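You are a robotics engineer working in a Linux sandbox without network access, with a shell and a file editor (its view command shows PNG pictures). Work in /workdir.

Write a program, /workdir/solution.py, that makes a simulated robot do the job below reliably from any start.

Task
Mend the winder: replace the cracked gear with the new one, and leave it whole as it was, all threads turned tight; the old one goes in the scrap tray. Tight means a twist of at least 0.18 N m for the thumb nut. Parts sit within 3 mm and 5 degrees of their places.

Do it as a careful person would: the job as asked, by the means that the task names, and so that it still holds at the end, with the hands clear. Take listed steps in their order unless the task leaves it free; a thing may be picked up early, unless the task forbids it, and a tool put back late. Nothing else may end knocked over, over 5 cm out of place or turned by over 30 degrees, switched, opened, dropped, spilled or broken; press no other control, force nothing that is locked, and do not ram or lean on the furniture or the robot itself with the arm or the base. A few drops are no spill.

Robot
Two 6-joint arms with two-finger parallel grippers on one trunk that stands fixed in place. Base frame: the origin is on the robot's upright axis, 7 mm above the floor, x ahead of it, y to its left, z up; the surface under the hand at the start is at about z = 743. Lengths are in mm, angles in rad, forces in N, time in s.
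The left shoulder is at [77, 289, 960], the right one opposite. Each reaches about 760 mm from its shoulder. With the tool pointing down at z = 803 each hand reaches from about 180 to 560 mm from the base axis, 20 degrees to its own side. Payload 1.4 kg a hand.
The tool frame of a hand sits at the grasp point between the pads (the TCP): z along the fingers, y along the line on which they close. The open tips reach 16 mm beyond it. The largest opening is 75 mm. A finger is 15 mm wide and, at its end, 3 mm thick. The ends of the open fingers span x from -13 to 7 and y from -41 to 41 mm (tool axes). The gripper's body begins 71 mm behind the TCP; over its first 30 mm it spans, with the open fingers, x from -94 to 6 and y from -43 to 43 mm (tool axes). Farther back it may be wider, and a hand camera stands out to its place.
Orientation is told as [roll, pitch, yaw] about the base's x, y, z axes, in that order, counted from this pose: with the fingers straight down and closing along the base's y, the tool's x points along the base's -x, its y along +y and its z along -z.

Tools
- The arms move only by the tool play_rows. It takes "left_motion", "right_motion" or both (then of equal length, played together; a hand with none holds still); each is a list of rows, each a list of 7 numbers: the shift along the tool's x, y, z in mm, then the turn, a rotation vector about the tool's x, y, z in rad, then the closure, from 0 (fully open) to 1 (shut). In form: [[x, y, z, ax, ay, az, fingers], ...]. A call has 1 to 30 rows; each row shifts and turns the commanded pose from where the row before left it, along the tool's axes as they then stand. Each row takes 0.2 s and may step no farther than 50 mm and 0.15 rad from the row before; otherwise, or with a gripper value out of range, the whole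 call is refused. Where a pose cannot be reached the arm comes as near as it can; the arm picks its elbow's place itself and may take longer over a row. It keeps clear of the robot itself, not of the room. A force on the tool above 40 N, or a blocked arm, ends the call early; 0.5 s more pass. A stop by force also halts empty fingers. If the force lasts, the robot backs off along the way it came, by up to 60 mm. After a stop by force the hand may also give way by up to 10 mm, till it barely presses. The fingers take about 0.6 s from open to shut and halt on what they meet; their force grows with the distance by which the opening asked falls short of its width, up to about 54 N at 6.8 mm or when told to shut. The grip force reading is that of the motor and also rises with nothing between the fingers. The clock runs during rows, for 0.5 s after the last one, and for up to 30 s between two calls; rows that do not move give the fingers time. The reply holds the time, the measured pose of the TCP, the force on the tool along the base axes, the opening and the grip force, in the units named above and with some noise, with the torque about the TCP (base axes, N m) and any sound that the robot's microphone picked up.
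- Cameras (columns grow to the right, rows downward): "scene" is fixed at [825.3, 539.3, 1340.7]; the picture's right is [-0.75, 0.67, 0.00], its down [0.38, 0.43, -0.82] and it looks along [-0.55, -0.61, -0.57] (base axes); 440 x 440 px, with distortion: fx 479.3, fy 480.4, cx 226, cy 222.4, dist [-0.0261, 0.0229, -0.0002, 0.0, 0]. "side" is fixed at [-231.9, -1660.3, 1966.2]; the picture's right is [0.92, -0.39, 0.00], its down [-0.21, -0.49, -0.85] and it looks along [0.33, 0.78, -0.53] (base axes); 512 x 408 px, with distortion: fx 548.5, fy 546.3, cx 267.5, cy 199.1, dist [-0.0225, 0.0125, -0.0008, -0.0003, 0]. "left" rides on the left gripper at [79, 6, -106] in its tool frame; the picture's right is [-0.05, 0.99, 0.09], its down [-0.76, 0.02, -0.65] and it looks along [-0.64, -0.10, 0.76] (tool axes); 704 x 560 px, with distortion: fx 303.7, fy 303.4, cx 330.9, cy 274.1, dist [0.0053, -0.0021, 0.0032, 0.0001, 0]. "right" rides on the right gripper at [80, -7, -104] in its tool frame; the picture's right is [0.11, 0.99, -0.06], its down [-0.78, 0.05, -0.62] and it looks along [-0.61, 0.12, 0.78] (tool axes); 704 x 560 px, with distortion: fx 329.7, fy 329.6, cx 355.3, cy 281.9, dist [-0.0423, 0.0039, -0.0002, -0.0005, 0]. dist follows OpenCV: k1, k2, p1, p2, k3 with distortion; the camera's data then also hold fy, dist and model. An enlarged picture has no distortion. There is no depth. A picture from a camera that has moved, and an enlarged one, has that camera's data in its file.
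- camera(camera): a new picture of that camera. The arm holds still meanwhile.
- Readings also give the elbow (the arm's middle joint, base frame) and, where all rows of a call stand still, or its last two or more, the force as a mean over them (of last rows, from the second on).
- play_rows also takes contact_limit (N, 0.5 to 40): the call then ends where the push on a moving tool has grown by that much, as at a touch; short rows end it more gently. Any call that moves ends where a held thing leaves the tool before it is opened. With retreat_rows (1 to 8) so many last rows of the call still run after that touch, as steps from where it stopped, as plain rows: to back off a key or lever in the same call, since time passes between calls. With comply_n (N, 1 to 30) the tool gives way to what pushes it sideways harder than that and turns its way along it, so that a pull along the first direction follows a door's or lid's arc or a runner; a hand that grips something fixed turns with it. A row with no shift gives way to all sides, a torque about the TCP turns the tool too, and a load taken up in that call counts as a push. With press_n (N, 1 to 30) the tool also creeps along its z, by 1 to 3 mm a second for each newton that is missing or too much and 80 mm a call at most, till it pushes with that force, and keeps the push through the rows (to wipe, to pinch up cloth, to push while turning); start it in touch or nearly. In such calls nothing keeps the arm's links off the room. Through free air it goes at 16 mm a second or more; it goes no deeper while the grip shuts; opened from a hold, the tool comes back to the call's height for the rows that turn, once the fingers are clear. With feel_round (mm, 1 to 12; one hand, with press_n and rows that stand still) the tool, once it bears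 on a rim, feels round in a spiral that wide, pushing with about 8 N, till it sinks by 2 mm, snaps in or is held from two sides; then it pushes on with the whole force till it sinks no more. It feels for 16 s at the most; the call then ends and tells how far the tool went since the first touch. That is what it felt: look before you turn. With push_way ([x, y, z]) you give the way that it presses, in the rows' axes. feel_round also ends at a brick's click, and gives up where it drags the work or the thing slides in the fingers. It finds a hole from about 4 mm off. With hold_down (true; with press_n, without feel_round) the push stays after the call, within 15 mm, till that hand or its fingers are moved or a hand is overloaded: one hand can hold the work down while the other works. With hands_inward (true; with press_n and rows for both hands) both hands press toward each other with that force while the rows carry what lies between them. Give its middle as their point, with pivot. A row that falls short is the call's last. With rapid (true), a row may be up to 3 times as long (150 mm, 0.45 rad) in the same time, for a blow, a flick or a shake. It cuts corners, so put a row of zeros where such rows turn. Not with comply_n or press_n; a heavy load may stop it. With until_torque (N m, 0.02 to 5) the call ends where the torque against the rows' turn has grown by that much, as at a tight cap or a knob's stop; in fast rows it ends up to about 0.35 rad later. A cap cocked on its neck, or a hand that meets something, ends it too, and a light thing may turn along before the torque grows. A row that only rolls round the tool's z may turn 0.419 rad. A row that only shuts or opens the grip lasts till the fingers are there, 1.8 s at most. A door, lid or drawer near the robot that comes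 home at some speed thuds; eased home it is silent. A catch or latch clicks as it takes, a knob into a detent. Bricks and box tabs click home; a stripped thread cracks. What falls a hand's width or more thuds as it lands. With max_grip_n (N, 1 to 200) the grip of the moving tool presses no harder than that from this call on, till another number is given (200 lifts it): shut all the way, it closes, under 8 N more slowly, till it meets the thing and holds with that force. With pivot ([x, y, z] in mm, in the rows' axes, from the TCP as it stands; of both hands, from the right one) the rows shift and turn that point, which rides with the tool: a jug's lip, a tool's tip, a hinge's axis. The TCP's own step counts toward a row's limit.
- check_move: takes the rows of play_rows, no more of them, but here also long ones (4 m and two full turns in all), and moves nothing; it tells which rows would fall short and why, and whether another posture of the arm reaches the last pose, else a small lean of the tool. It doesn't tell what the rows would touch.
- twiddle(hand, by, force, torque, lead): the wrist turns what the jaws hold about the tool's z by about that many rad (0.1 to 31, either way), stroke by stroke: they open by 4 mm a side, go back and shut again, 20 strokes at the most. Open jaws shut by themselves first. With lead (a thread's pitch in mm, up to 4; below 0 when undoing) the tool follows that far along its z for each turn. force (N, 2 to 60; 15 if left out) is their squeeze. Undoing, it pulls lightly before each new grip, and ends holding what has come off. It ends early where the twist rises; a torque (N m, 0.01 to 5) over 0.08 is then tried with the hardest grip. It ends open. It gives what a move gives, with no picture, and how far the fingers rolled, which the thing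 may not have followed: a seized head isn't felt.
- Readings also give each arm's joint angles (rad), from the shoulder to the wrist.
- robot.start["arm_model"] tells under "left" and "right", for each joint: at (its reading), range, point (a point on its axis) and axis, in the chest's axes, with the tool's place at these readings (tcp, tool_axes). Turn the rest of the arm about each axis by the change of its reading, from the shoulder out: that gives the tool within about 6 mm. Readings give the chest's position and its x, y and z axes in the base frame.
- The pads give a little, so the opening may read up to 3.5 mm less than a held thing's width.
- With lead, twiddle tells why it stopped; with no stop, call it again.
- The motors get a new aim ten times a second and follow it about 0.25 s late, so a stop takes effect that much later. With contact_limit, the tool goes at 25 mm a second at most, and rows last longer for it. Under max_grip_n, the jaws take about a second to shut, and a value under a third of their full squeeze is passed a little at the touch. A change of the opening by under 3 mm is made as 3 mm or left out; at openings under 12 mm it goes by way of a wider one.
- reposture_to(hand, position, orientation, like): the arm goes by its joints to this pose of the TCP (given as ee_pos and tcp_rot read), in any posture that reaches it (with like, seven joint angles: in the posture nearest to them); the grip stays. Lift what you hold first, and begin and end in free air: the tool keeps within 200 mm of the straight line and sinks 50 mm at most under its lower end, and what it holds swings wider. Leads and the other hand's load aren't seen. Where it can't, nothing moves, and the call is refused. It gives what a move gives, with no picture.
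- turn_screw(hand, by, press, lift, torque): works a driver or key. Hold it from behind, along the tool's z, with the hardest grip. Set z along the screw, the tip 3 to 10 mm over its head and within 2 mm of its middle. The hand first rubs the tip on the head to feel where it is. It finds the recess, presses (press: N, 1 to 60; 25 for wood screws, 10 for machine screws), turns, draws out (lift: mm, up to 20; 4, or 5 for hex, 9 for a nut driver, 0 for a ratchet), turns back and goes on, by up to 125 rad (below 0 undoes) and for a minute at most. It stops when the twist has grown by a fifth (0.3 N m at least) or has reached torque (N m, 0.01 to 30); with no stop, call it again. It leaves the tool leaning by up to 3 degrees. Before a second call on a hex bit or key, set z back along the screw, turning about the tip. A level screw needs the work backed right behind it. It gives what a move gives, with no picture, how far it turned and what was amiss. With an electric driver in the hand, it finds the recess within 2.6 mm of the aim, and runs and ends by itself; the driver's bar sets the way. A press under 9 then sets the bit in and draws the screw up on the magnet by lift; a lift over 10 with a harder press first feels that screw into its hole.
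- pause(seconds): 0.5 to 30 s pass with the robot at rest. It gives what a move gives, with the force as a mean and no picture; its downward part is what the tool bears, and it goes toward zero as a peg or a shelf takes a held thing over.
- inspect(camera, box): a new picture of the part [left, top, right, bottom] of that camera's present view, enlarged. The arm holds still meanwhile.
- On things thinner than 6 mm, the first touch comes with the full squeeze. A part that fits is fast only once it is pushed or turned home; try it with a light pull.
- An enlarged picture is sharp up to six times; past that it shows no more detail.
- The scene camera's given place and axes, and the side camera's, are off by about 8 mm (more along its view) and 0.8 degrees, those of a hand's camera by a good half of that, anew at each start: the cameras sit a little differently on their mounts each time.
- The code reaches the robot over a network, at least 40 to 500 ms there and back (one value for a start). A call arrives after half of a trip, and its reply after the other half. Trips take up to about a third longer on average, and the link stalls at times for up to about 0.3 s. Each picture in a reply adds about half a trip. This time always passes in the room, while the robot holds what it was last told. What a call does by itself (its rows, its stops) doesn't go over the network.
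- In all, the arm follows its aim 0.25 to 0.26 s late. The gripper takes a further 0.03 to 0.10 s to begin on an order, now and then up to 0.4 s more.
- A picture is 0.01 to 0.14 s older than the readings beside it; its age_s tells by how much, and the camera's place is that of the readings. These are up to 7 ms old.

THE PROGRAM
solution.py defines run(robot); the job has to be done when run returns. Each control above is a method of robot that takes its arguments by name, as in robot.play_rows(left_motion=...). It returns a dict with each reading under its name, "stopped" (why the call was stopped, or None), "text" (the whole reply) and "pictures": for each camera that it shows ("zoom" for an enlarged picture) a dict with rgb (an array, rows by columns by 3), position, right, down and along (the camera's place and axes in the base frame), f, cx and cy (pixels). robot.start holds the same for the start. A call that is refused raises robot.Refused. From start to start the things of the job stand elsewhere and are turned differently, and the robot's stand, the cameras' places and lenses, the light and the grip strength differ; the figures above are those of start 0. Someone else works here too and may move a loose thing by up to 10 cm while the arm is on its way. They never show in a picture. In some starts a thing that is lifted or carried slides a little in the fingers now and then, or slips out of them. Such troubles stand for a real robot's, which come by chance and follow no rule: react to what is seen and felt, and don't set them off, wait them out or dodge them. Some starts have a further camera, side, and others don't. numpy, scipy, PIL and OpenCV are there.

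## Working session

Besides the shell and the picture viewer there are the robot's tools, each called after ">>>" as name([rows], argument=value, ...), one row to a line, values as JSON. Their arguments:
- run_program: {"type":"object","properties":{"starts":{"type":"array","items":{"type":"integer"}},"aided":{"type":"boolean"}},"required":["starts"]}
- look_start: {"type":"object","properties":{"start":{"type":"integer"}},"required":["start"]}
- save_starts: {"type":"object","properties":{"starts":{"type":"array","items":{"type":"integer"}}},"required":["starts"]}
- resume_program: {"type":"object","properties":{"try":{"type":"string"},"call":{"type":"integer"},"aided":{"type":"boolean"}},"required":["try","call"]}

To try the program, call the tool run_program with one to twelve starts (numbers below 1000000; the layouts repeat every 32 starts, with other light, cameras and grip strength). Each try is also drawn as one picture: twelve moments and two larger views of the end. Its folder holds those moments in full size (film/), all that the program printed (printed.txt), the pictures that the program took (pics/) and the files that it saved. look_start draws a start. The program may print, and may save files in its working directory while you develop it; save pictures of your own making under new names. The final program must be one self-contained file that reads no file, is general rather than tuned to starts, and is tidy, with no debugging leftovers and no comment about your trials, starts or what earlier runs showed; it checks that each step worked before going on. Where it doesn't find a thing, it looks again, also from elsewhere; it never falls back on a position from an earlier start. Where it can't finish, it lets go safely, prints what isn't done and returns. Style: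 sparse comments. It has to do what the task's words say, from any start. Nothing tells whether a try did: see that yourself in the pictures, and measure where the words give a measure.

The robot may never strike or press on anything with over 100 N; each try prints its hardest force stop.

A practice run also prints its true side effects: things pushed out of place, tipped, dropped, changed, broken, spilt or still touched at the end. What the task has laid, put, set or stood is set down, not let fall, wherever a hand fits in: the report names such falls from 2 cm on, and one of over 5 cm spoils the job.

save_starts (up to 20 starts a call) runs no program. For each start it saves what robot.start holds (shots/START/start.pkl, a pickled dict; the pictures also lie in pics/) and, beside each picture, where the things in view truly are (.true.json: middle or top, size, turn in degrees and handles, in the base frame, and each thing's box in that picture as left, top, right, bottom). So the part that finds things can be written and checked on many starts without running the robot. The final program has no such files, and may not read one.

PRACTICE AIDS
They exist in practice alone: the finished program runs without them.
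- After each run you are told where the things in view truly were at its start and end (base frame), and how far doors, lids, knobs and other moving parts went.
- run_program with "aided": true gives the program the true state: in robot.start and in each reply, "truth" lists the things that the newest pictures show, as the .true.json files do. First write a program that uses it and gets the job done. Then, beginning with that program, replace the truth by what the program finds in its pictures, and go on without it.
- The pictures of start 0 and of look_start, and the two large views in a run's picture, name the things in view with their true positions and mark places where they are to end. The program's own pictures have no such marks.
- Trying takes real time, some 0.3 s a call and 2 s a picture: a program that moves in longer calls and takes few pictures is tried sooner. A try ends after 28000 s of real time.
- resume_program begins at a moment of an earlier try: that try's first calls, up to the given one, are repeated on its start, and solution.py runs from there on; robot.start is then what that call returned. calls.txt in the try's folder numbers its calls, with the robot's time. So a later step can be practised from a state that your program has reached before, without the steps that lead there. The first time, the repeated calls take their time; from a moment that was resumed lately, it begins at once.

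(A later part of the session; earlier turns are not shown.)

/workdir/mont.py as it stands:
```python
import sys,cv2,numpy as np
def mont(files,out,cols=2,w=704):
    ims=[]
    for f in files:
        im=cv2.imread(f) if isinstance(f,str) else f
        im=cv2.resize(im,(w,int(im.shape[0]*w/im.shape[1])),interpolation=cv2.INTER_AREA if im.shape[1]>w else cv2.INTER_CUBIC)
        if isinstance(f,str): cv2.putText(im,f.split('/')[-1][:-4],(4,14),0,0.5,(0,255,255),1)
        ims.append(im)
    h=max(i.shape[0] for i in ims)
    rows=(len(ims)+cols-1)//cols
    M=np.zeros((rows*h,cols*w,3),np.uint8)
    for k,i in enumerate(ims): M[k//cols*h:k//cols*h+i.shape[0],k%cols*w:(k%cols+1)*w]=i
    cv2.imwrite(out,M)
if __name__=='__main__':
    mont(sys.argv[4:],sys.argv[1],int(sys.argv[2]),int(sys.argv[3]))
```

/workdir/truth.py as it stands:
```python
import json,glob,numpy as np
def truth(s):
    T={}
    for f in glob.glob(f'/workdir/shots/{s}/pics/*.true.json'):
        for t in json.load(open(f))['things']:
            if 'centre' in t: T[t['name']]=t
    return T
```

```bash
cd /workdir && cat src/sight.py src/things.py
```

```text
SURE, GOOD, FAIR, FAINT = 0.62, 0.45, 0.35, 0.24
TABLE_HEIGHT = 743.0


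class Sight:
    """What is known of the things on the bench, kept up to date from the hands' cameras."""

    def __init__(self, robot):
        self.robot = robot
        self.hands = left, right = [Hand(robot, side) for side in ("left", "right")]
        left.other, right.other = right, left
        self.base = Thing("winder", base_shape(), at())
        self.wheel = Thing("large gear", wheel_shape(), at(WHEEL_X, 0, 20), np.pi)
        gear = gear_shape(), at(GEAR_X, 0, 20), np.pi, 32, 0.2, [(0, 0, 13, 21)], (0, 0, 5, 46), 1.0
        self.old, self.new = Part("cracked gear", *gear), Part("new gear", *gear)
        self.new.seated = False
        self.bridge = Part("bridge", bridge_shape(), at(0, 0, 33), 2 * np.pi, 20, 1.9,
                           [(x, 0, 1, 38) for x in sorted(range(-90, 91, 30), key=abs)], steady=1.0)
        self.nut = Part("thumb nut", nut_shape(), at(STUD_X, 0, 41), 0, 8.7, 0.15, [(0, 0, 6.5, 27)], (0, 0, 14, 27))
        self.crank = Part("crank", crank_shape(), at(WHEEL_X, 0, 42), 2 * np.pi, 11, 0.8,
                          [(0, 0, 2.5, 30), (0, -34, 21, 16)], (0, -34, 28, 16))
        self.cone = Part("cone", cone_shape(), at(GEAR_X, 0, 42), np.pi, 11, 1.0,
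                         [(0, 0, 45, 39), (0, 0, 70, 37)], (0, 0, 50, 39))
        self.tray = Thing("scrap tray", tray_shape(), period=np.pi)
        self.leaflet = Thing("leaflet", leaflet_shape())
        self.parts = [self.old, self.new, self.bridge, self.nut, self.crank, self.cone]
        self.things = [self.base, self.wheel, *self.parts, self.tray, self.leaflet]
        self.ignored = []

    @property
    def table(self):
        return TABLE_HEIGHT if self.base.pose is None else self.base.pose[2, 3]

    def known(self, *but):
        return [t for t in self.things if t.pose is not None and t not in (*but, *self.ignored)]

    def holder(self, thing):
        return next((hand for hand in self.hands if hand.held is thing), None)

    def stands(self, thing):
        return not (thing.seated or thing.askew or self.holder(thing)) and thing.pose[2, 3] < self.table + 10

    def scrapped(self):
        return not self.holder(self.old) and np.all(np.abs(apply(inv(self.tray.pose), self.old.middle)) < (55, 40, 32))

    @contextmanager
    def without(self, *things):
        before, self.ignored = self.ignored, [*self.ignored, *things]
        try:
            yield
        finally:
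            self.ignored = before

    def move_winder(self, T):
        for thing in self.things[::-1]:
            if thing.seated:
                seat = thing.seat if thing.pose is None else inv(self.base.pose) @ thing.pose
                thing.pose = None if T is None else T @ seat

    def hiders(self, hand, *but):
        eye = inv(hand.camera)
        return [(finger_shape(float(hand.reading("width"))), inv(hand.mount)),
                *[(t.shape, eye @ t.pose) for t in self.known(*but) if not t.lost]]

    def in_sight(self, hand, thing):
        T = inv(hand.camera) @ thing.pose
        seen, whole = (len(hand.lens.outline(thing.shape, T, hiders, 3000, border))
                       for hiders, border in ((self.hiders(hand, thing), 5), ((), -9999)))
        return np.linalg.norm(T[:3, 3]) < 450 and seen > 0.7 * whole

    def check_mount(self, hand):
        """Finds where the camera truly sits, from how it sees the fingers."""
        hand.open(38)
        view = hand.picture(apply(hand.pose, (-10, 0, 0)), 45)
        shape, told = finger_shape(float(hand.reading("width"))), inv(hand.told_mount)
        guesses = []
        for z in (-12, -6, 0, 6, 12):
            T = at(z=z) @ told
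            guesses.append(Guess(shape, view.slide([(shape, T)], 90)[1] @ T, [5, 5, 7, 0.004, 0.004, 0.004], told))
            refine(view, guesses[-1:], np.eye(3))
        best = max(guesses, key=lambda g: g.score)
        if best.score < GOOD:
            raise Trouble(f"the {hand.side} camera doesn't show the fingers")
        hand.mount = inv(best.pose)

    def match_winder(self, hand, view, point, doubt):
        """The best fit of the winder near where it is expected: score, shift, its spread, and the parts' fits."""
        eye = inv(hand.camera)
        pivot = apply(eye, point)
        parts = [t for t in self.known() if t.seated]
        hiders = self.hiders(hand, self.leaflet, *parts)
        reach = int(np.clip((5 + 3 * doubt[:3].max()) * view.f / pivot[2], 12, 240))
        twist, sway = min(doubt[3:].max(), 0.05), 2 * doubt + ([3] * 3 + [0.01] * 3)
        best = None
        for turn in (0, twist, -twist, 2 * twist, -2 * twist):
            start = nudge(np.eye(4), np.r_[0, 0, 0, turn * unit(pivot)], pivot)
            shapes = [(t.shape, start @ eye @ t.pose) for t in parts]
            start = view.slide(shapes, reach, hiders, 3 + reach // 100)[1] @ start
            guesses = {t: Guess(t.shape, start @ eye @ t.pose, self.seat_slack(t)) for t in parts}
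            shift, spread = refine(view, list(guesses.values()), eye[:3, :3], hiders, sway, pivot,
                                   (16, 12, 6, 3) if reach > 60 else (10, 6, 3))
            score = sum(g.score * g.count for g in guesses.values()) / (sum(g.count for g in guesses.values()) + 30)
            if best is None or score > best[0]:
                best = score, shift @ start, spread, guesses
            if score > GOOD + 0.08:
                break
        return best

    def seat_slack(self, thing):
        if thing is self.base:
            return [1e-5] * 6
        return [0.3, 0.3, 4 if thing is self.nut else 0.1, 0.002, 0.002, 0.003 if thing is self.bridge else 0.03]

    def sight_winder(self, hand, view, point):
        score, shift, spread, guesses = self.match_winder(hand, view, point, hand.doubt(point))
        if score < (FAIR if any(t.lost and t.askew for t in self.parts) else GOOD):
            return False
        camera = hand.camera @ inv(shift)
        hand.calibrate(camera @ inv(hand.mount), point, np.hypot(spread, [0.15] * 3 + [0.002] * 3))
        for thing, guess in guesses.items():
            if guess.score > GOOD and guess.count > 60 and thing not in (self.base, self.bridge, self.nut):
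                turn = yaw_of(inv(thing.pose) @ camera @ guess.pose)
                thing.pose = thing.pose @ at(yaw=wrap(turn, np.pi / 20) if thing is self.wheel else turn)
        return True

    def scan(self, hand, view, shape, poses, reach, scale=3, hiders=(), keep=4):
        """Slides the shape about each pose, level and by up to reach mm. Returns the poses that match best."""
        camera, found = hand.camera, []
        eye, middle = inv(camera), np.mean([s.low + s.high for s in shape if s.drawn], 0) / 2
        for T in poses:
            p = apply(eye @ T, middle)
            pixels = int(min(reach * view.f / max(p[2], 50), 300))
            if p[2] > 50 and np.all(np.abs(view.project(p) - view.size / 2) < view.size / 2 + pixels):
                score, shift = view.slide([(shape, eye @ T)], pixels, hiders, scale)
                was, ray = camera[:3, :3] @ p, camera[:3, :3] @ apply(shift, p)
                found.append((score, pose(p=ray * was[2] / min(ray[2], -1) - was) @ T))
        best = []
        for _, T in sorted(found, key=lambda f: -f[0]):
            if len(best) < keep and all(np.linalg.norm(gap(T, B) / ([reach / 2] * 3 + [0.2] * 3)) > 1 for B in best):
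                best.append(T)
        return best

    def match(self, hand, view, thing, starts, reach, unseen=1.0):
        """The best fit of one thing within reach, in mm, of any of the given poses: score and pose."""
        eye = inv(hand.camera)
        hiders = self.hiders(hand, self.leaflet, thing)
        view = view.warmth() if thing is self.tray else view
        firm = thing is hand.held and len(starts) == 1
        loose = not firm and (thing.askew or thing is hand.held)
        if firm:
            across = hand.pose[:3, 1] * [1, 1, 0]
            axes, about = rot([0, 0, np.arctan2(-across[0], across[1])]), apply(inv(hand.grip), (0, 0, 10))
            slack = [3, 0.7, 2, 0.1 if thing.askew else 0.02, 0.06, 0.02 if thing in (self.bridge, self.cone) else 0.1]
        elif loose:
            axes, about, slack = np.eye(3), thing.centre, [reach] * 3 + [0.25] * 3
        else:
            axes, about = np.eye(3), (0, 0, 0)
            slack = [*[0.4 if thing.seated else reach] * 2, 2, 0.01, 0.01, 0.02 if thing is self.cone else 0.2]
        scale, keep = (5, 16) if loose and len(starts) > 1 else (3, 4)
        reaches = (24, 16, 10, 6, 3) if scale > 3 or thing is self.tray else (12, 6, 3)
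        found = self.scan(hand, view, thing.shape, starts, reach, scale, hiders * (len(starts) < 99), keep)
        prior = eye @ starts[0] if firm else None
        guesses = [Guess(thing.shape, eye @ T, slack, prior, about) for T in [starts[0], *found]]
        for guess in guesses:
            refine(view, [guess], eye[:3, :3] @ axes, hiders, reaches=reaches)
        scores = [np.sqrt(g.score * g.weakest(unseen)) * g.count / (g.count + 10) for g in guesses]
        if thing.askew and thing is not hand.held:
            scores = [s * self.credible(hand, thing, g.pose) for s, g in zip(scores, guesses)]
        return max(scores), hand.camera @ guesses[np.argmax(scores)].pose

    def credible(self, hand, thing, T):
        """Rules out a fit that lies in the table or the winder's plate, or that shows the bridge's top edge on."""
        x, y, z = apply(inv(self.base.pose) @ hand.camera @ T, thing.points).T
        sunk = np.max(18 * ((np.abs(x) < 110) & (np.abs(y) < 58)) - z)
        return sunk < 9 and (thing is not self.bridge or unit(inv(T)[:3, 3])[2] > 0.3)

    def look(self, hand, thing, point=None, radius=None, reach=8):
        """Takes a close picture and updates the hand and the thing from it. Tells whether the thing was seen."""
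        point = thing.middle if point is None else point
        near = np.all(np.abs(apply(inv(self.base.pose), point)[:2]) < (125, 70))
        view = hand.picture(point, radius or max(thing.radius + reach + 2, 70 if near else 40))
        if thing is self.base:
            return self.sight_winder(hand, view, point)
        if near and not (self.sight_winder(hand, view, point) or self.sight_winder(hand, hand.picture(), point)):
            raise Mishap("the winder isn't where it was", self.base)
        if thing is hand.held:
            thing.pose = hand.pose @ hand.grip
        score, T = self.match(hand, view, thing, [thing.pose], reach)
        seen = score > (GOOD if thing.large else FAINT if self.stands(thing) else FAIR)
        if seen and not thing.seated:
            thing.pose = T
            if thing is hand.held:
                hand.grip = inv(hand.pose) @ T
        elif seen and thing is self.nut:
            thing.pose = thing.pose @ at(z=gap(T, thing.pose)[2])
        return seen


Jaws = namedtuple("Jaws", "width opening")


class Handle(namedtuple("Handle", "x y z width")):
    def jaws(self, spare=24):
        return Jaws(self.width, self.width + spare)


class Thing:
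    """A thing on the bench. Seat: its place on the winder; period: the turn after which it looks the same.
    Askew: it may lie anyhow, on anything; fallen: it is off its foot."""

    def __init__(self, name, shape, seat=None, period=2 * np.pi):
        self.name, self.shape, self.seat, self.period = name, shape, seat, period
        self.pose, self.seated = None, seat is not None
        self.lost = self.askew = self.fallen = False
        self.low, self.high = np.min([s.low for s in shape], 0), np.max([s.high for s in shape], 0)
        self.centre, self.radius = (self.low + self.high) / 2, np.linalg.norm(self.high - self.low) / 2
        self.points, self.large = surface(shape, 6), self.radius > 70

    @property
    def middle(self):
        return apply(self.pose, self.centre)

    def bottom(self, T):
        return apply(T, self.points)[:, 2].min()


class Part(Thing):
    """Depth: how far it is lifted to come free. Upright, it is held with the fingertips at its first handle,
    or at another in a tight place; fallen, by its neck. From a tilt under steady it rights itself."""

    def __init__(self, name, shape, seat, period, depth, weight, handles, neck=None, steady=0.4):
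        super().__init__(name, shape, seat, period)
        self.depth, self.weight, self.steady = depth, weight, steady
        self.handles, self.neck = [Handle(*h) for h in handles], neck and Handle(*neck)
        self.jaws = self.handles[0].jaws()


def surface(shape, spacing):
    """Points along all edges of a shape."""
    ends = np.concatenate([s.edges[:, :2] for s in shape])
    runs = [np.linspace(a, b, int(np.linalg.norm(b - a) / spacing) + 2) for a, b in ends]
    return thinned(np.concatenate(runs), spacing / 2)


def thinned(P, spacing):
    return P[np.unique(np.round(P / spacing), axis=0, return_index=True)[1]]


@lru_cache(None)
def hand_points(opening):
    body = [prism(rect(x, x + 26, -y, y), -130, -56) for x in range(-96, 0, 26) for y in (25, 50, 72)]
    camera = [prism(rect(8, 104, -y, y), -135, -88) for y in (10, 28)]
    wrist = [lathe((r, -135), x=-44) for r in (60, 105)]
    return np.r_[surface(finger_shape(opening)[:2], 3), surface(body + camera + wrist, 8)]


class Terrain:
    """Heights of the things on the table, each grown sideways by a margin."""

    def __init__(self, things, table, margin):
        self.grid = np.full((900, 500), table, np.float32)
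        blocks = [apply(t.pose, s.edges[:, 0]) for t in things for s in t.shape if len(s.faces)]
        for P in sorted(blocks, key=lambda P: P[:, 2].max()):
            cv2.fillConvexPoly(self.grid, cv2.convexHull(self.cells(P)), float(P[:, 2].max()))
        size = 2 * round(margin / 2) + 1
        self.grid = cv2.dilate(self.grid, cv2.getStructuringElement(cv2.MORPH_ELLIPSE, (size, size)))

    @staticmethod
    def cells(P):
        return np.clip(np.round((P[..., :2] + (0, 900)) / 2), 0, (499, 899)).astype(np.int32)

    @staticmethod
    def points(z):
        y, x = np.mgrid[-900:900:2, 0:1000:2]
        return np.dstack([x, y, np.full(x.shape, z)])

    def depth(self, P):
        """How far the points have to rise to be clear."""
        u, v = self.cells(P).T
        return float(np.max(self.grid[v, u] - P[:, 2]))
```

```bash
cd /workdir && ls runs/043_start1012 runs/043_start1012/pics | head -80; cat runs/043_start1012/printed.txt; wc -l runs/043_start1012/calls.txt; cat lib.py | head -150
```

```text
runs/043_start1012:
calls.txt
film
film.png
pics
printed.txt
solution.py

runs/043_start1012/pics:
000_left.json
000_left.png
000_right.json
000_right.png
000_scene.json
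000_scene.png
000_side.json
000_side.png
002_zoom.json
002_zoom.png
005_zoom.json
005_zoom.png
008_left.json
008_left.png
009_zoom.json
009_zoom.png
010_zoom.json
010_zoom.png
011_left.json
011_left.png
012_zoom.json
012_zoom.png
014_right.json
014_right.png
025_zoom.json
025_zoom.png
026_left.json
026_left.png
027_zoom.json
027_zoom.png
029_zoom.json
029_zoom.png
033_zoom.json
033_zoom.png
034_zoom.json
034_zoom.png
035_zoom.json
035_zoom.png
039_zoom.json
039_zoom.png
040_zoom.json
040_zoom.png
041_zoom.json
041_zoom.png
042_zoom.json
042_zoom.png
043_zoom.json
043_zoom.png
055_zoom.json
055_zoom.png
056_right.json
056_right.png
059_zoom.json
059_zoom.png
060_right.json
060_right.png
064_zoom.json
064_zoom.png
065_left.json
065_left.png
069_zoom.json
069_zoom.png
071_left.json
071_left.png
072_zoom.json
072_zoom.png
073_zoom.json
073_zoom.png
074_zoom.json
074_zoom.png
075_zoom.json
Stopped because the scrap tray can't be found. Not done: fetch the new gear, take off the cone, take off the crank, take off the thumb nut, take off the bridge, put the cracked gear in the scrap tray, fit the new gear, put back the bridge, screw on the thumb nut, put back the crank, put back the cone, check the work.
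122 runs/043_start1012/calls.txt
import pickle,glob,time,sys,os
for _f in ['geo','kin','mesh','view','shapes','hand','things','sight','plan','search','job']:
    if os.path.exists(f'/workdir/src/{_f}.py'): exec(compile(open(f'/workdir/src/{_f}.py').read(),f'/workdir/src/{_f}.py','exec'))
from mont import mont
View.rgb=property(lambda s:s.__dict__.get('_rgb',s.smooth.clip(0,255).astype(np.uint8)),lambda s,v:s.__dict__.update(_rgb=v))
log=rel_str=lambda *a:None
DEG=np.array([1,1,1,57.3,57.3,57.3])
from truth import truth
np.set_printoptions(precision=2, suppress=True, linewidth=200)
def wframe(T):
    b=T['wool winder base']; return at(*b['centre'][:2],b['foot_top_z'][0],np.radians(b['yaw']))
def draw(v,items,others=(),k=1,count=1000):
    im=cv2.resize(v.rgb[...,::-1],None,fx=k,fy=k,interpolation=cv2.INTER_CUBIC).copy()
    cols=[(0,255,0),(255,255,0),(255,0,255),(0,255,255),(255,128,0),(0,128,255)]
    for i,(sh,T) in enumerate(items):
        rows=v.outline(sh,T,[*others,*[o for j,o in enumerate(items) if j!=i]],count)
        for u in (v.project(apply(T,rows[:,:3]))+0.5)*k-0.5:
            cv2.circle(im,(int(round(u[0])),int(round(u[1]))),0 if k<2 else 1,cols[i%6],-1)
    return im
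def d6(D): return np.r_[D[:3,3],np.degrees(rotvec(D))]
import json
from PIL import Image
def rundir(n,st=None):
    return sorted(glob.glob(f'/workdir/runs/{int(n):03d}_*' if st is None else f'/workdir/runs/{int(n):03d}_start{st}'))[0]
def snaps(d):
    out=[]
    with open(d+'/snaps.pkl','rb') as f:
        while True:
            try: out.append(pickle.load(f))
            except EOFError: return out
def loadpic(d,call):
    C=[int(l.split()[0]) for l in open(d+'/calls.txt') if l.split()[-1] in('inspect','camera')]
    F=sorted([f for f in glob.glob(d+'/pics/*.png') if not os.path.basename(f).startswith('000')],key=lambda f:int(os.path.basename(f).split('_')[0]))
    f=F[C.index(call)-len(C)];p=json.load(open(f[:-3]+'json'));p['rgb']=np.array(Image.open(f).convert('RGB'));return p
class _R: pass
def bench(st=0,cls=None):
    r=_R();r.start=pickle.load(open(f'/workdir/shots/{st}/start.pkl','rb'));return (cls or Job)(r)
def restore(B,s):
    h=B.hands[s['side']=='right']
    for o in B.hands: o.held=None
    h.mount,h.q,h.errors,h.cov,h.grip=s['mount'],s['q'],s['errors'].copy(),s['cov'].copy(),s['grip'];h.reply={h.side+'_width':s['width']}
    for t in B.things:
        t.pose=s['poses'].get(t.name);t.seated=t.name in s['seated']
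        t.lost,t.askew,t.fallen=s.get('flags',{}).get(t.name,(False,)*3)
        if t.name==s['held']: h.held=t
    return h
def overlay(d,s,B,k=1):
    v=View(loadpic(d,s['call']));eye=inv(s['camera'])
    items=[(t.shape,eye@s['poses'][t.name]) for t in B.things if t.name in s['poses'] and t is not B.leaflet]+[(finger_shape(s['width']),inv(s['mount']))]
    im=draw(v,items,k=k,count=250);cv2.putText(im,f"{s['call']} {s['tag']}",(5,20),0,.7,(0,255,255),2);return im
def from_ck(n,st,last=True):
    "bench restored from a run's last checkpoint and last snaps"
    d=rundir(n,st);B=bench(st%32);f=max(glob.glob(d+'/ck_*.pkl'),key=lambda f:int(f.split('_')[-1][:-4]));c=pickle.load(open(f,'rb'))
    B.__dict__.update(c['extra'])
    for h,x,ch in zip(B.hands,c['hands'],c['chains']): h.__dict__.update(x);h.held=None;h.chain.__dict__.update(ch)
    for s in snaps(d):
        if last is True or s['call']<=last: restore(B,s)
    return B
def plan_map(B,extra=()):
    im=np.dstack([B.top*100+B.bare*100]*3).astype(np.uint8)
    for t in B.known():
        for u in Terrain.cells(apply(t.pose,t.points)): im[u[1],u[0]]=(0,0,255)
    for P in extra:
        for u in Terrain.cells(P): im[u[1],u[0]]=(0,255,0)
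    for h in B.hands: cv2.circle(im,tuple(int(x) for x in Terrain.cells(h.chain.foot)),5,(255,0,0),-1)
    return np.ascontiguousarray(im[100:800,0:450].transpose(1,0,2)[::-1,::-1])
```

```bash
cd /workdir && ls runs/043_start1012/pics/*.png | wc -l; ./py mont.py /tmp/m.png 6 300 $(ls runs/043_start1012/pics/*.png | sed -n '1,3p;13,45p'); cat src/hand.py
```

```text
80


FRICTION = np.array([6, 24, 19, 18, 20, 13]) * 1e-3
STIFFNESS = np.array([80, 80, 80, 10, 10, 5]) * 1e3
PLAY = np.array([4, 2, 2, 3, 3, 2]) * 1e-3
TRUNK = 158
BULK = np.array([(104, 28, -88), (104, 28, -135), (8, 72, -56), (8, 72, -130), (-96, 72, -56), (-96, 72, -130),
                 (-10, 35, -240)])
BULK = np.r_[BULK, BULK * (1, -1, 1)]


def clearance(T):
    """How far a hand at this pose is ahead of the robot's body."""
    return apply(T, BULK)[:, 0].min() - TRUNK


class Trouble(Exception):
    """The job can't go on."""


class Mishap(Trouble):
    """A step has to be begun anew, after a search for the thing that was lost in it."""

    def __init__(self, text, lost=None):
        super().__init__(text)
        if lost:
            lost.lost = True


class Hand:
    """An arm that learns its own friction and, from pictures, how far its readings are off."""

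    def __init__(self, robot, side):
        self.robot, self.side, self.reply, self.other = robot, side, robot.start, None
        self.chain = Chain(robot.start, side)
        self.aim, self.adrift = read_pose(robot.start, side), False
        self.q = self.chain.solve(self.aim)
        self.lens = View(robot.start["pictures"][side])
        self.mount = self.told_mount = inv(self.aim) @ self.lens.pose
        self.closure, self.held, self.grip, self.balked = 0.0, None, None, []
        self.friction, self.bias = FRICTION.copy(), np.zeros(6)
        # Joint offsets, sag of the three bends, place of the arm's foot, and play that changes on the way.
        self.errors = np.zeros(21)
        self.cov = np.diag(np.r_[[0.04] * 6, [0.02] * 3, 20, 20, 12, 0.006, 0.006, 0.05, PLAY] ** 2)

    def reading(self, name):
        return np.array(self.reply[f"{self.side}_{name}"])

    def model(self, q, errors):
        frames = self.chain.frames(q)
        weight = apply(frames[-1], self.chain.wrist)
        levers = np.array([(weight - T[:3, 3]) @ frames[0][:3, 0] for T in frames[1:4]]) / 400
        bent = q + errors[:6] + errors[15:] + np.r_[0, errors[6:9] * levers, 0, 0]
        return nudge(self.chain.forward(bent), errors[9:15], self.chain.foot)

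    @property
    def pose(self):
        return self.model(self.q, self.errors)

    @property
    def camera(self):
        return self.pose @ self.mount

    def joints(self, goal, rounds=4):
        q = self.chain.solve(goal)
        for _ in range(rounds):
            q = self.chain.solve(goal @ inv(self.model(q, self.errors)) @ self.chain.forward(q))
        return q

    def slopes(self, arm):
        now = self.pose @ arm
        return np.array([gap(self.model(self.q, self.errors + d) @ arm, now) for d in 1e-4 * np.eye(21)]).T / 1e-4

    def doubt(self, point):
        J = self.slopes(inv(self.pose) @ pose(p=point))
        return np.sqrt(np.diag(J @ self.cov @ J.T))

    def calibrate(self, seen, point, spread):
        arm, prior = inv(seen) @ pose(p=point), self.errors
        self.cov[15:, 15:] += np.diag(PLAY ** 2 / 4)
        for _ in range(2):
            J = self.slopes(arm)
            gain = self.cov @ J.T @ np.linalg.inv(J @ self.cov @ J.T + np.diag(spread ** 2))
            self.errors = prior + gain @ (gap(seen @ arm, self.pose @ arm) + J @ (self.errors - prior))
        self.cov -= gain @ J @ self.cov

    def loosen(self, point, shift, turn):
        """Allows for the winder having crept about this point."""
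        x, y, _ = self.chain.foot - point
        ways = np.zeros((3, 21))
        ways[:, [9, 10, 14]] = [[shift, 0, 0], [0, shift, 0], [-y * turn, x * turn, turn]]
        self.cov += ways.T @ ways

    def moved_to(self, reading):
        q = self.chain.solve(reading)
        self.friction[1] *= self.chain.load(q) / self.chain.load(self.q)
        kept = np.exp(-np.sum((q - self.q) ** 2) / 0.15)
        fade = np.r_[np.ones(15), np.full(6, kept)]
        self.q, self.errors, self.cov = q, self.errors * fade, self.cov * np.outer(fade, fade)
        self.cov[15:, 15:] += np.diag(PLAY ** 2 * (1 - kept ** 2))
        if self.held:
            self.held.pose = self.pose @ self.grip

    def call(self, control, **arguments):
        self.reply = getattr(self.robot, control)(**arguments)
        self.moved_to(read_pose(self.reply, self.side))

    def picture(self, point=None, radius=None):
        if point is None:
            view = View(self.robot.camera(camera=self.side)["pictures"][self.side])
        else:
            p, size = apply(inv(self.camera), point), self.lens.size
            scale = self.lens.f / max(p[2], 30)
            half = size / 2 * np.clip(2 * radius * scale / size[1], 1 / 6, 1)
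            middle = np.clip(p[:2] * scale + self.lens.c, half, size - half)
            box = [int(v) for v in (*(middle - half), *(middle + half))]
            view = View(self.robot.inspect(camera=self.side, box=box)["pictures"]["zoom"])
        self.moved_to(view.pose @ inv(self.told_mount))
        return view

    def play(self, qs, **options):
        """Commands these joint angles, a row each. Tells whether all of them ran."""
        rows = []
        for q in qs:
            goal = self.chain.forward(np.clip(q, self.chain.low, self.chain.high))
            for T in line(self.aim, at(x=max(0, -clearance(goal))) @ goal, 48, 0.148):
                step = inv(self.aim) @ T
                shift, turn = step[:3, 3].round(1), rotvec(step).round(4)
                self.aim = self.aim @ pose(rot(turn), shift)
                rows.append([float(v) for v in (*shift, *turn, self.closure)])
        for k in range(0, len(rows), 30):
            self.call("play_rows", **{self.side + "_motion": rows[k:k + 30]}, **options)
            stopped = self.reply["stopped"] or "out of reach" in self.reply["text"]
            if stopped:
                for hand in (self, self.other):
                    hand.aim, hand.adrift = read_pose(self.reply, hand.side), True
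            if self.held and self.reading("width") < self.held.jaws.width - 9:
                thing, self.held = self.held, None
                thing.askew = True
                raise Mishap(f"the {thing.name} slipped from the fingers", thing)
            if stopped:
                return False
        return True

    def regain_aim(self):
        """After a stop of either arm the commanded pose is known only roughly; a move to a stated pose fixes it."""
        self.aim, self.adrift = read_pose(self.reply, self.side), False
        self.call("reposture_to", hand=self.side, position=self.reading("ee_pos").tolist(),
                  orientation=self.reading("tcp_rot").tolist(), like=self.reading("joint angles").tolist())

    def lead(self, way, pull=0.0):
        """How far the command has to lead the joints for them to move that way, pulling up with this force."""
        pull += self.held.weight if self.held else 0
        return self.bias + way * self.friction + self.chain.jacobian(self.q)[2] * pull / STIFFNESS

    def feel_friction(self):
        middle, down, lags = self.q, np.array([1, 1, 1, -1, 1, 1]), []
        for way in (down, -down) * 2:
            path = np.linspace(self.q + way * self.friction, middle + way * (self.friction + 0.035), 9)
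            self.play([*path, path[-1]])
            lags.append(path[-1] - self.q)
        self.bias = np.mean(lags, 0)
        self.friction = np.mean(np.abs(lags - self.bias), 0)
        self.relax()

    def relax(self):
        return self.play([self.q + self.bias])

    def learn(self, start, q, way):
        """Corrects the friction's figures by what the joints missed, unless the hand met something."""
        if abs(q - self.q)[3] > 0.04:
            return
        short = np.clip(q - self.q, -0.015, 0.015) * (np.abs(way) == 1) * (way * (q - start) > 0)
        log("LEARN", self.side, q, way, (1e3 * (q - start)).round(), (1e3 * (q - self.q)).round(), (1e3 * (self.bias + way * self.friction)).round())
        self.bias = self.bias + 0.35 * short
        self.friction = np.clip(self.friction + 0.35 * way * short, 0.3 * FRICTION, 2.5 * FRICTION)

    def arrive(self, rows, q, way, learn=False, **options):
        """Plays the rows, then eases off."""
        start = self.q
        done = self.play(rows + [rows[-1]] * 2 + [q + self.lead(0)] * 2, **options)
        if done and learn:
            self.learn(start, q, way)
        return done

    def follow(self, poses, pull=0.0, **options):
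        """Moves through the poses, each joint's command leading by what its friction holds it back."""
        qs = np.array([self.q] + [self.joints(T) for T in poses])
        k = np.arange(len(poses))
        ways = np.clip((qs[np.minimum(k + 2, len(poses))] - qs[np.maximum(k - 1, 0)]) / 0.006, -1, 1)
        return self.arrive(list(qs[1:] + self.lead(ways, pull)), qs[-1], ways[-1], **options)

    def glide(self, goal, pace=5.0, **how):
        return self.follow(line(self.pose, goal, pace), **how)

    def settle(self, goal, rise, beyond=0.0, push=0.0, learn=False):
        """Comes down on the goal from above, each joint from a known side; then goes on beyond it, or pushes."""
        start, q, top = self.q, self.joints(goal), self.joints(at(z=rise) @ goal)
        way = np.where(q - self.joints(at(z=8) @ goal) < -0.002, -1, 1)
        rows = [start + (top - start) * k + self.lead(np.clip((top - start) / 0.006, -1, 1)) for k in (0.5, 1)]
        top -= way * np.maximum(0, 0.014 - way * (q - top))
        if not self.play(rows + [top + self.lead(-way)] * 2):
            return False
        if learn:
            self.learn(start, top, -way)
        qs = [top, *[self.joints(at(z=z) @ goal) for z in np.linspace(rise, -beyond, int((rise + beyond) / 4) + 2)]]
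        rows = list(qs + self.lead(way)) + [qs[-1] + self.lead(way, -f) for f in np.arange(push, 0, -1.5)[::-1]]
        return self.arrive(rows, qs[-1], way, learn)

    def feel_round(self, aim, radius, push):
        """Circles about the aim under a light push, so that a part that bears on a rim finds its hole."""
        k = np.linspace(0, 1, 49)[1:, None]
        spiral = radius * np.minimum(k / 0.8, (1 - k) / 0.2) * np.tile(circle(1, n=8), (6, 1))
        self.follow([at(x, y) @ aim for x, y in spiral], pull=-push)

    def open(self, width):
        self.closure = float(np.clip(1 - width / 75, 0, 1))
        self.play([self.q + self.bias] * 3)

    def shut(self, force):
        self.closure = 1.0
        self.play([self.q + self.bias] * 7, max_grip_n=force)
        return float(self.reading("width"))
```

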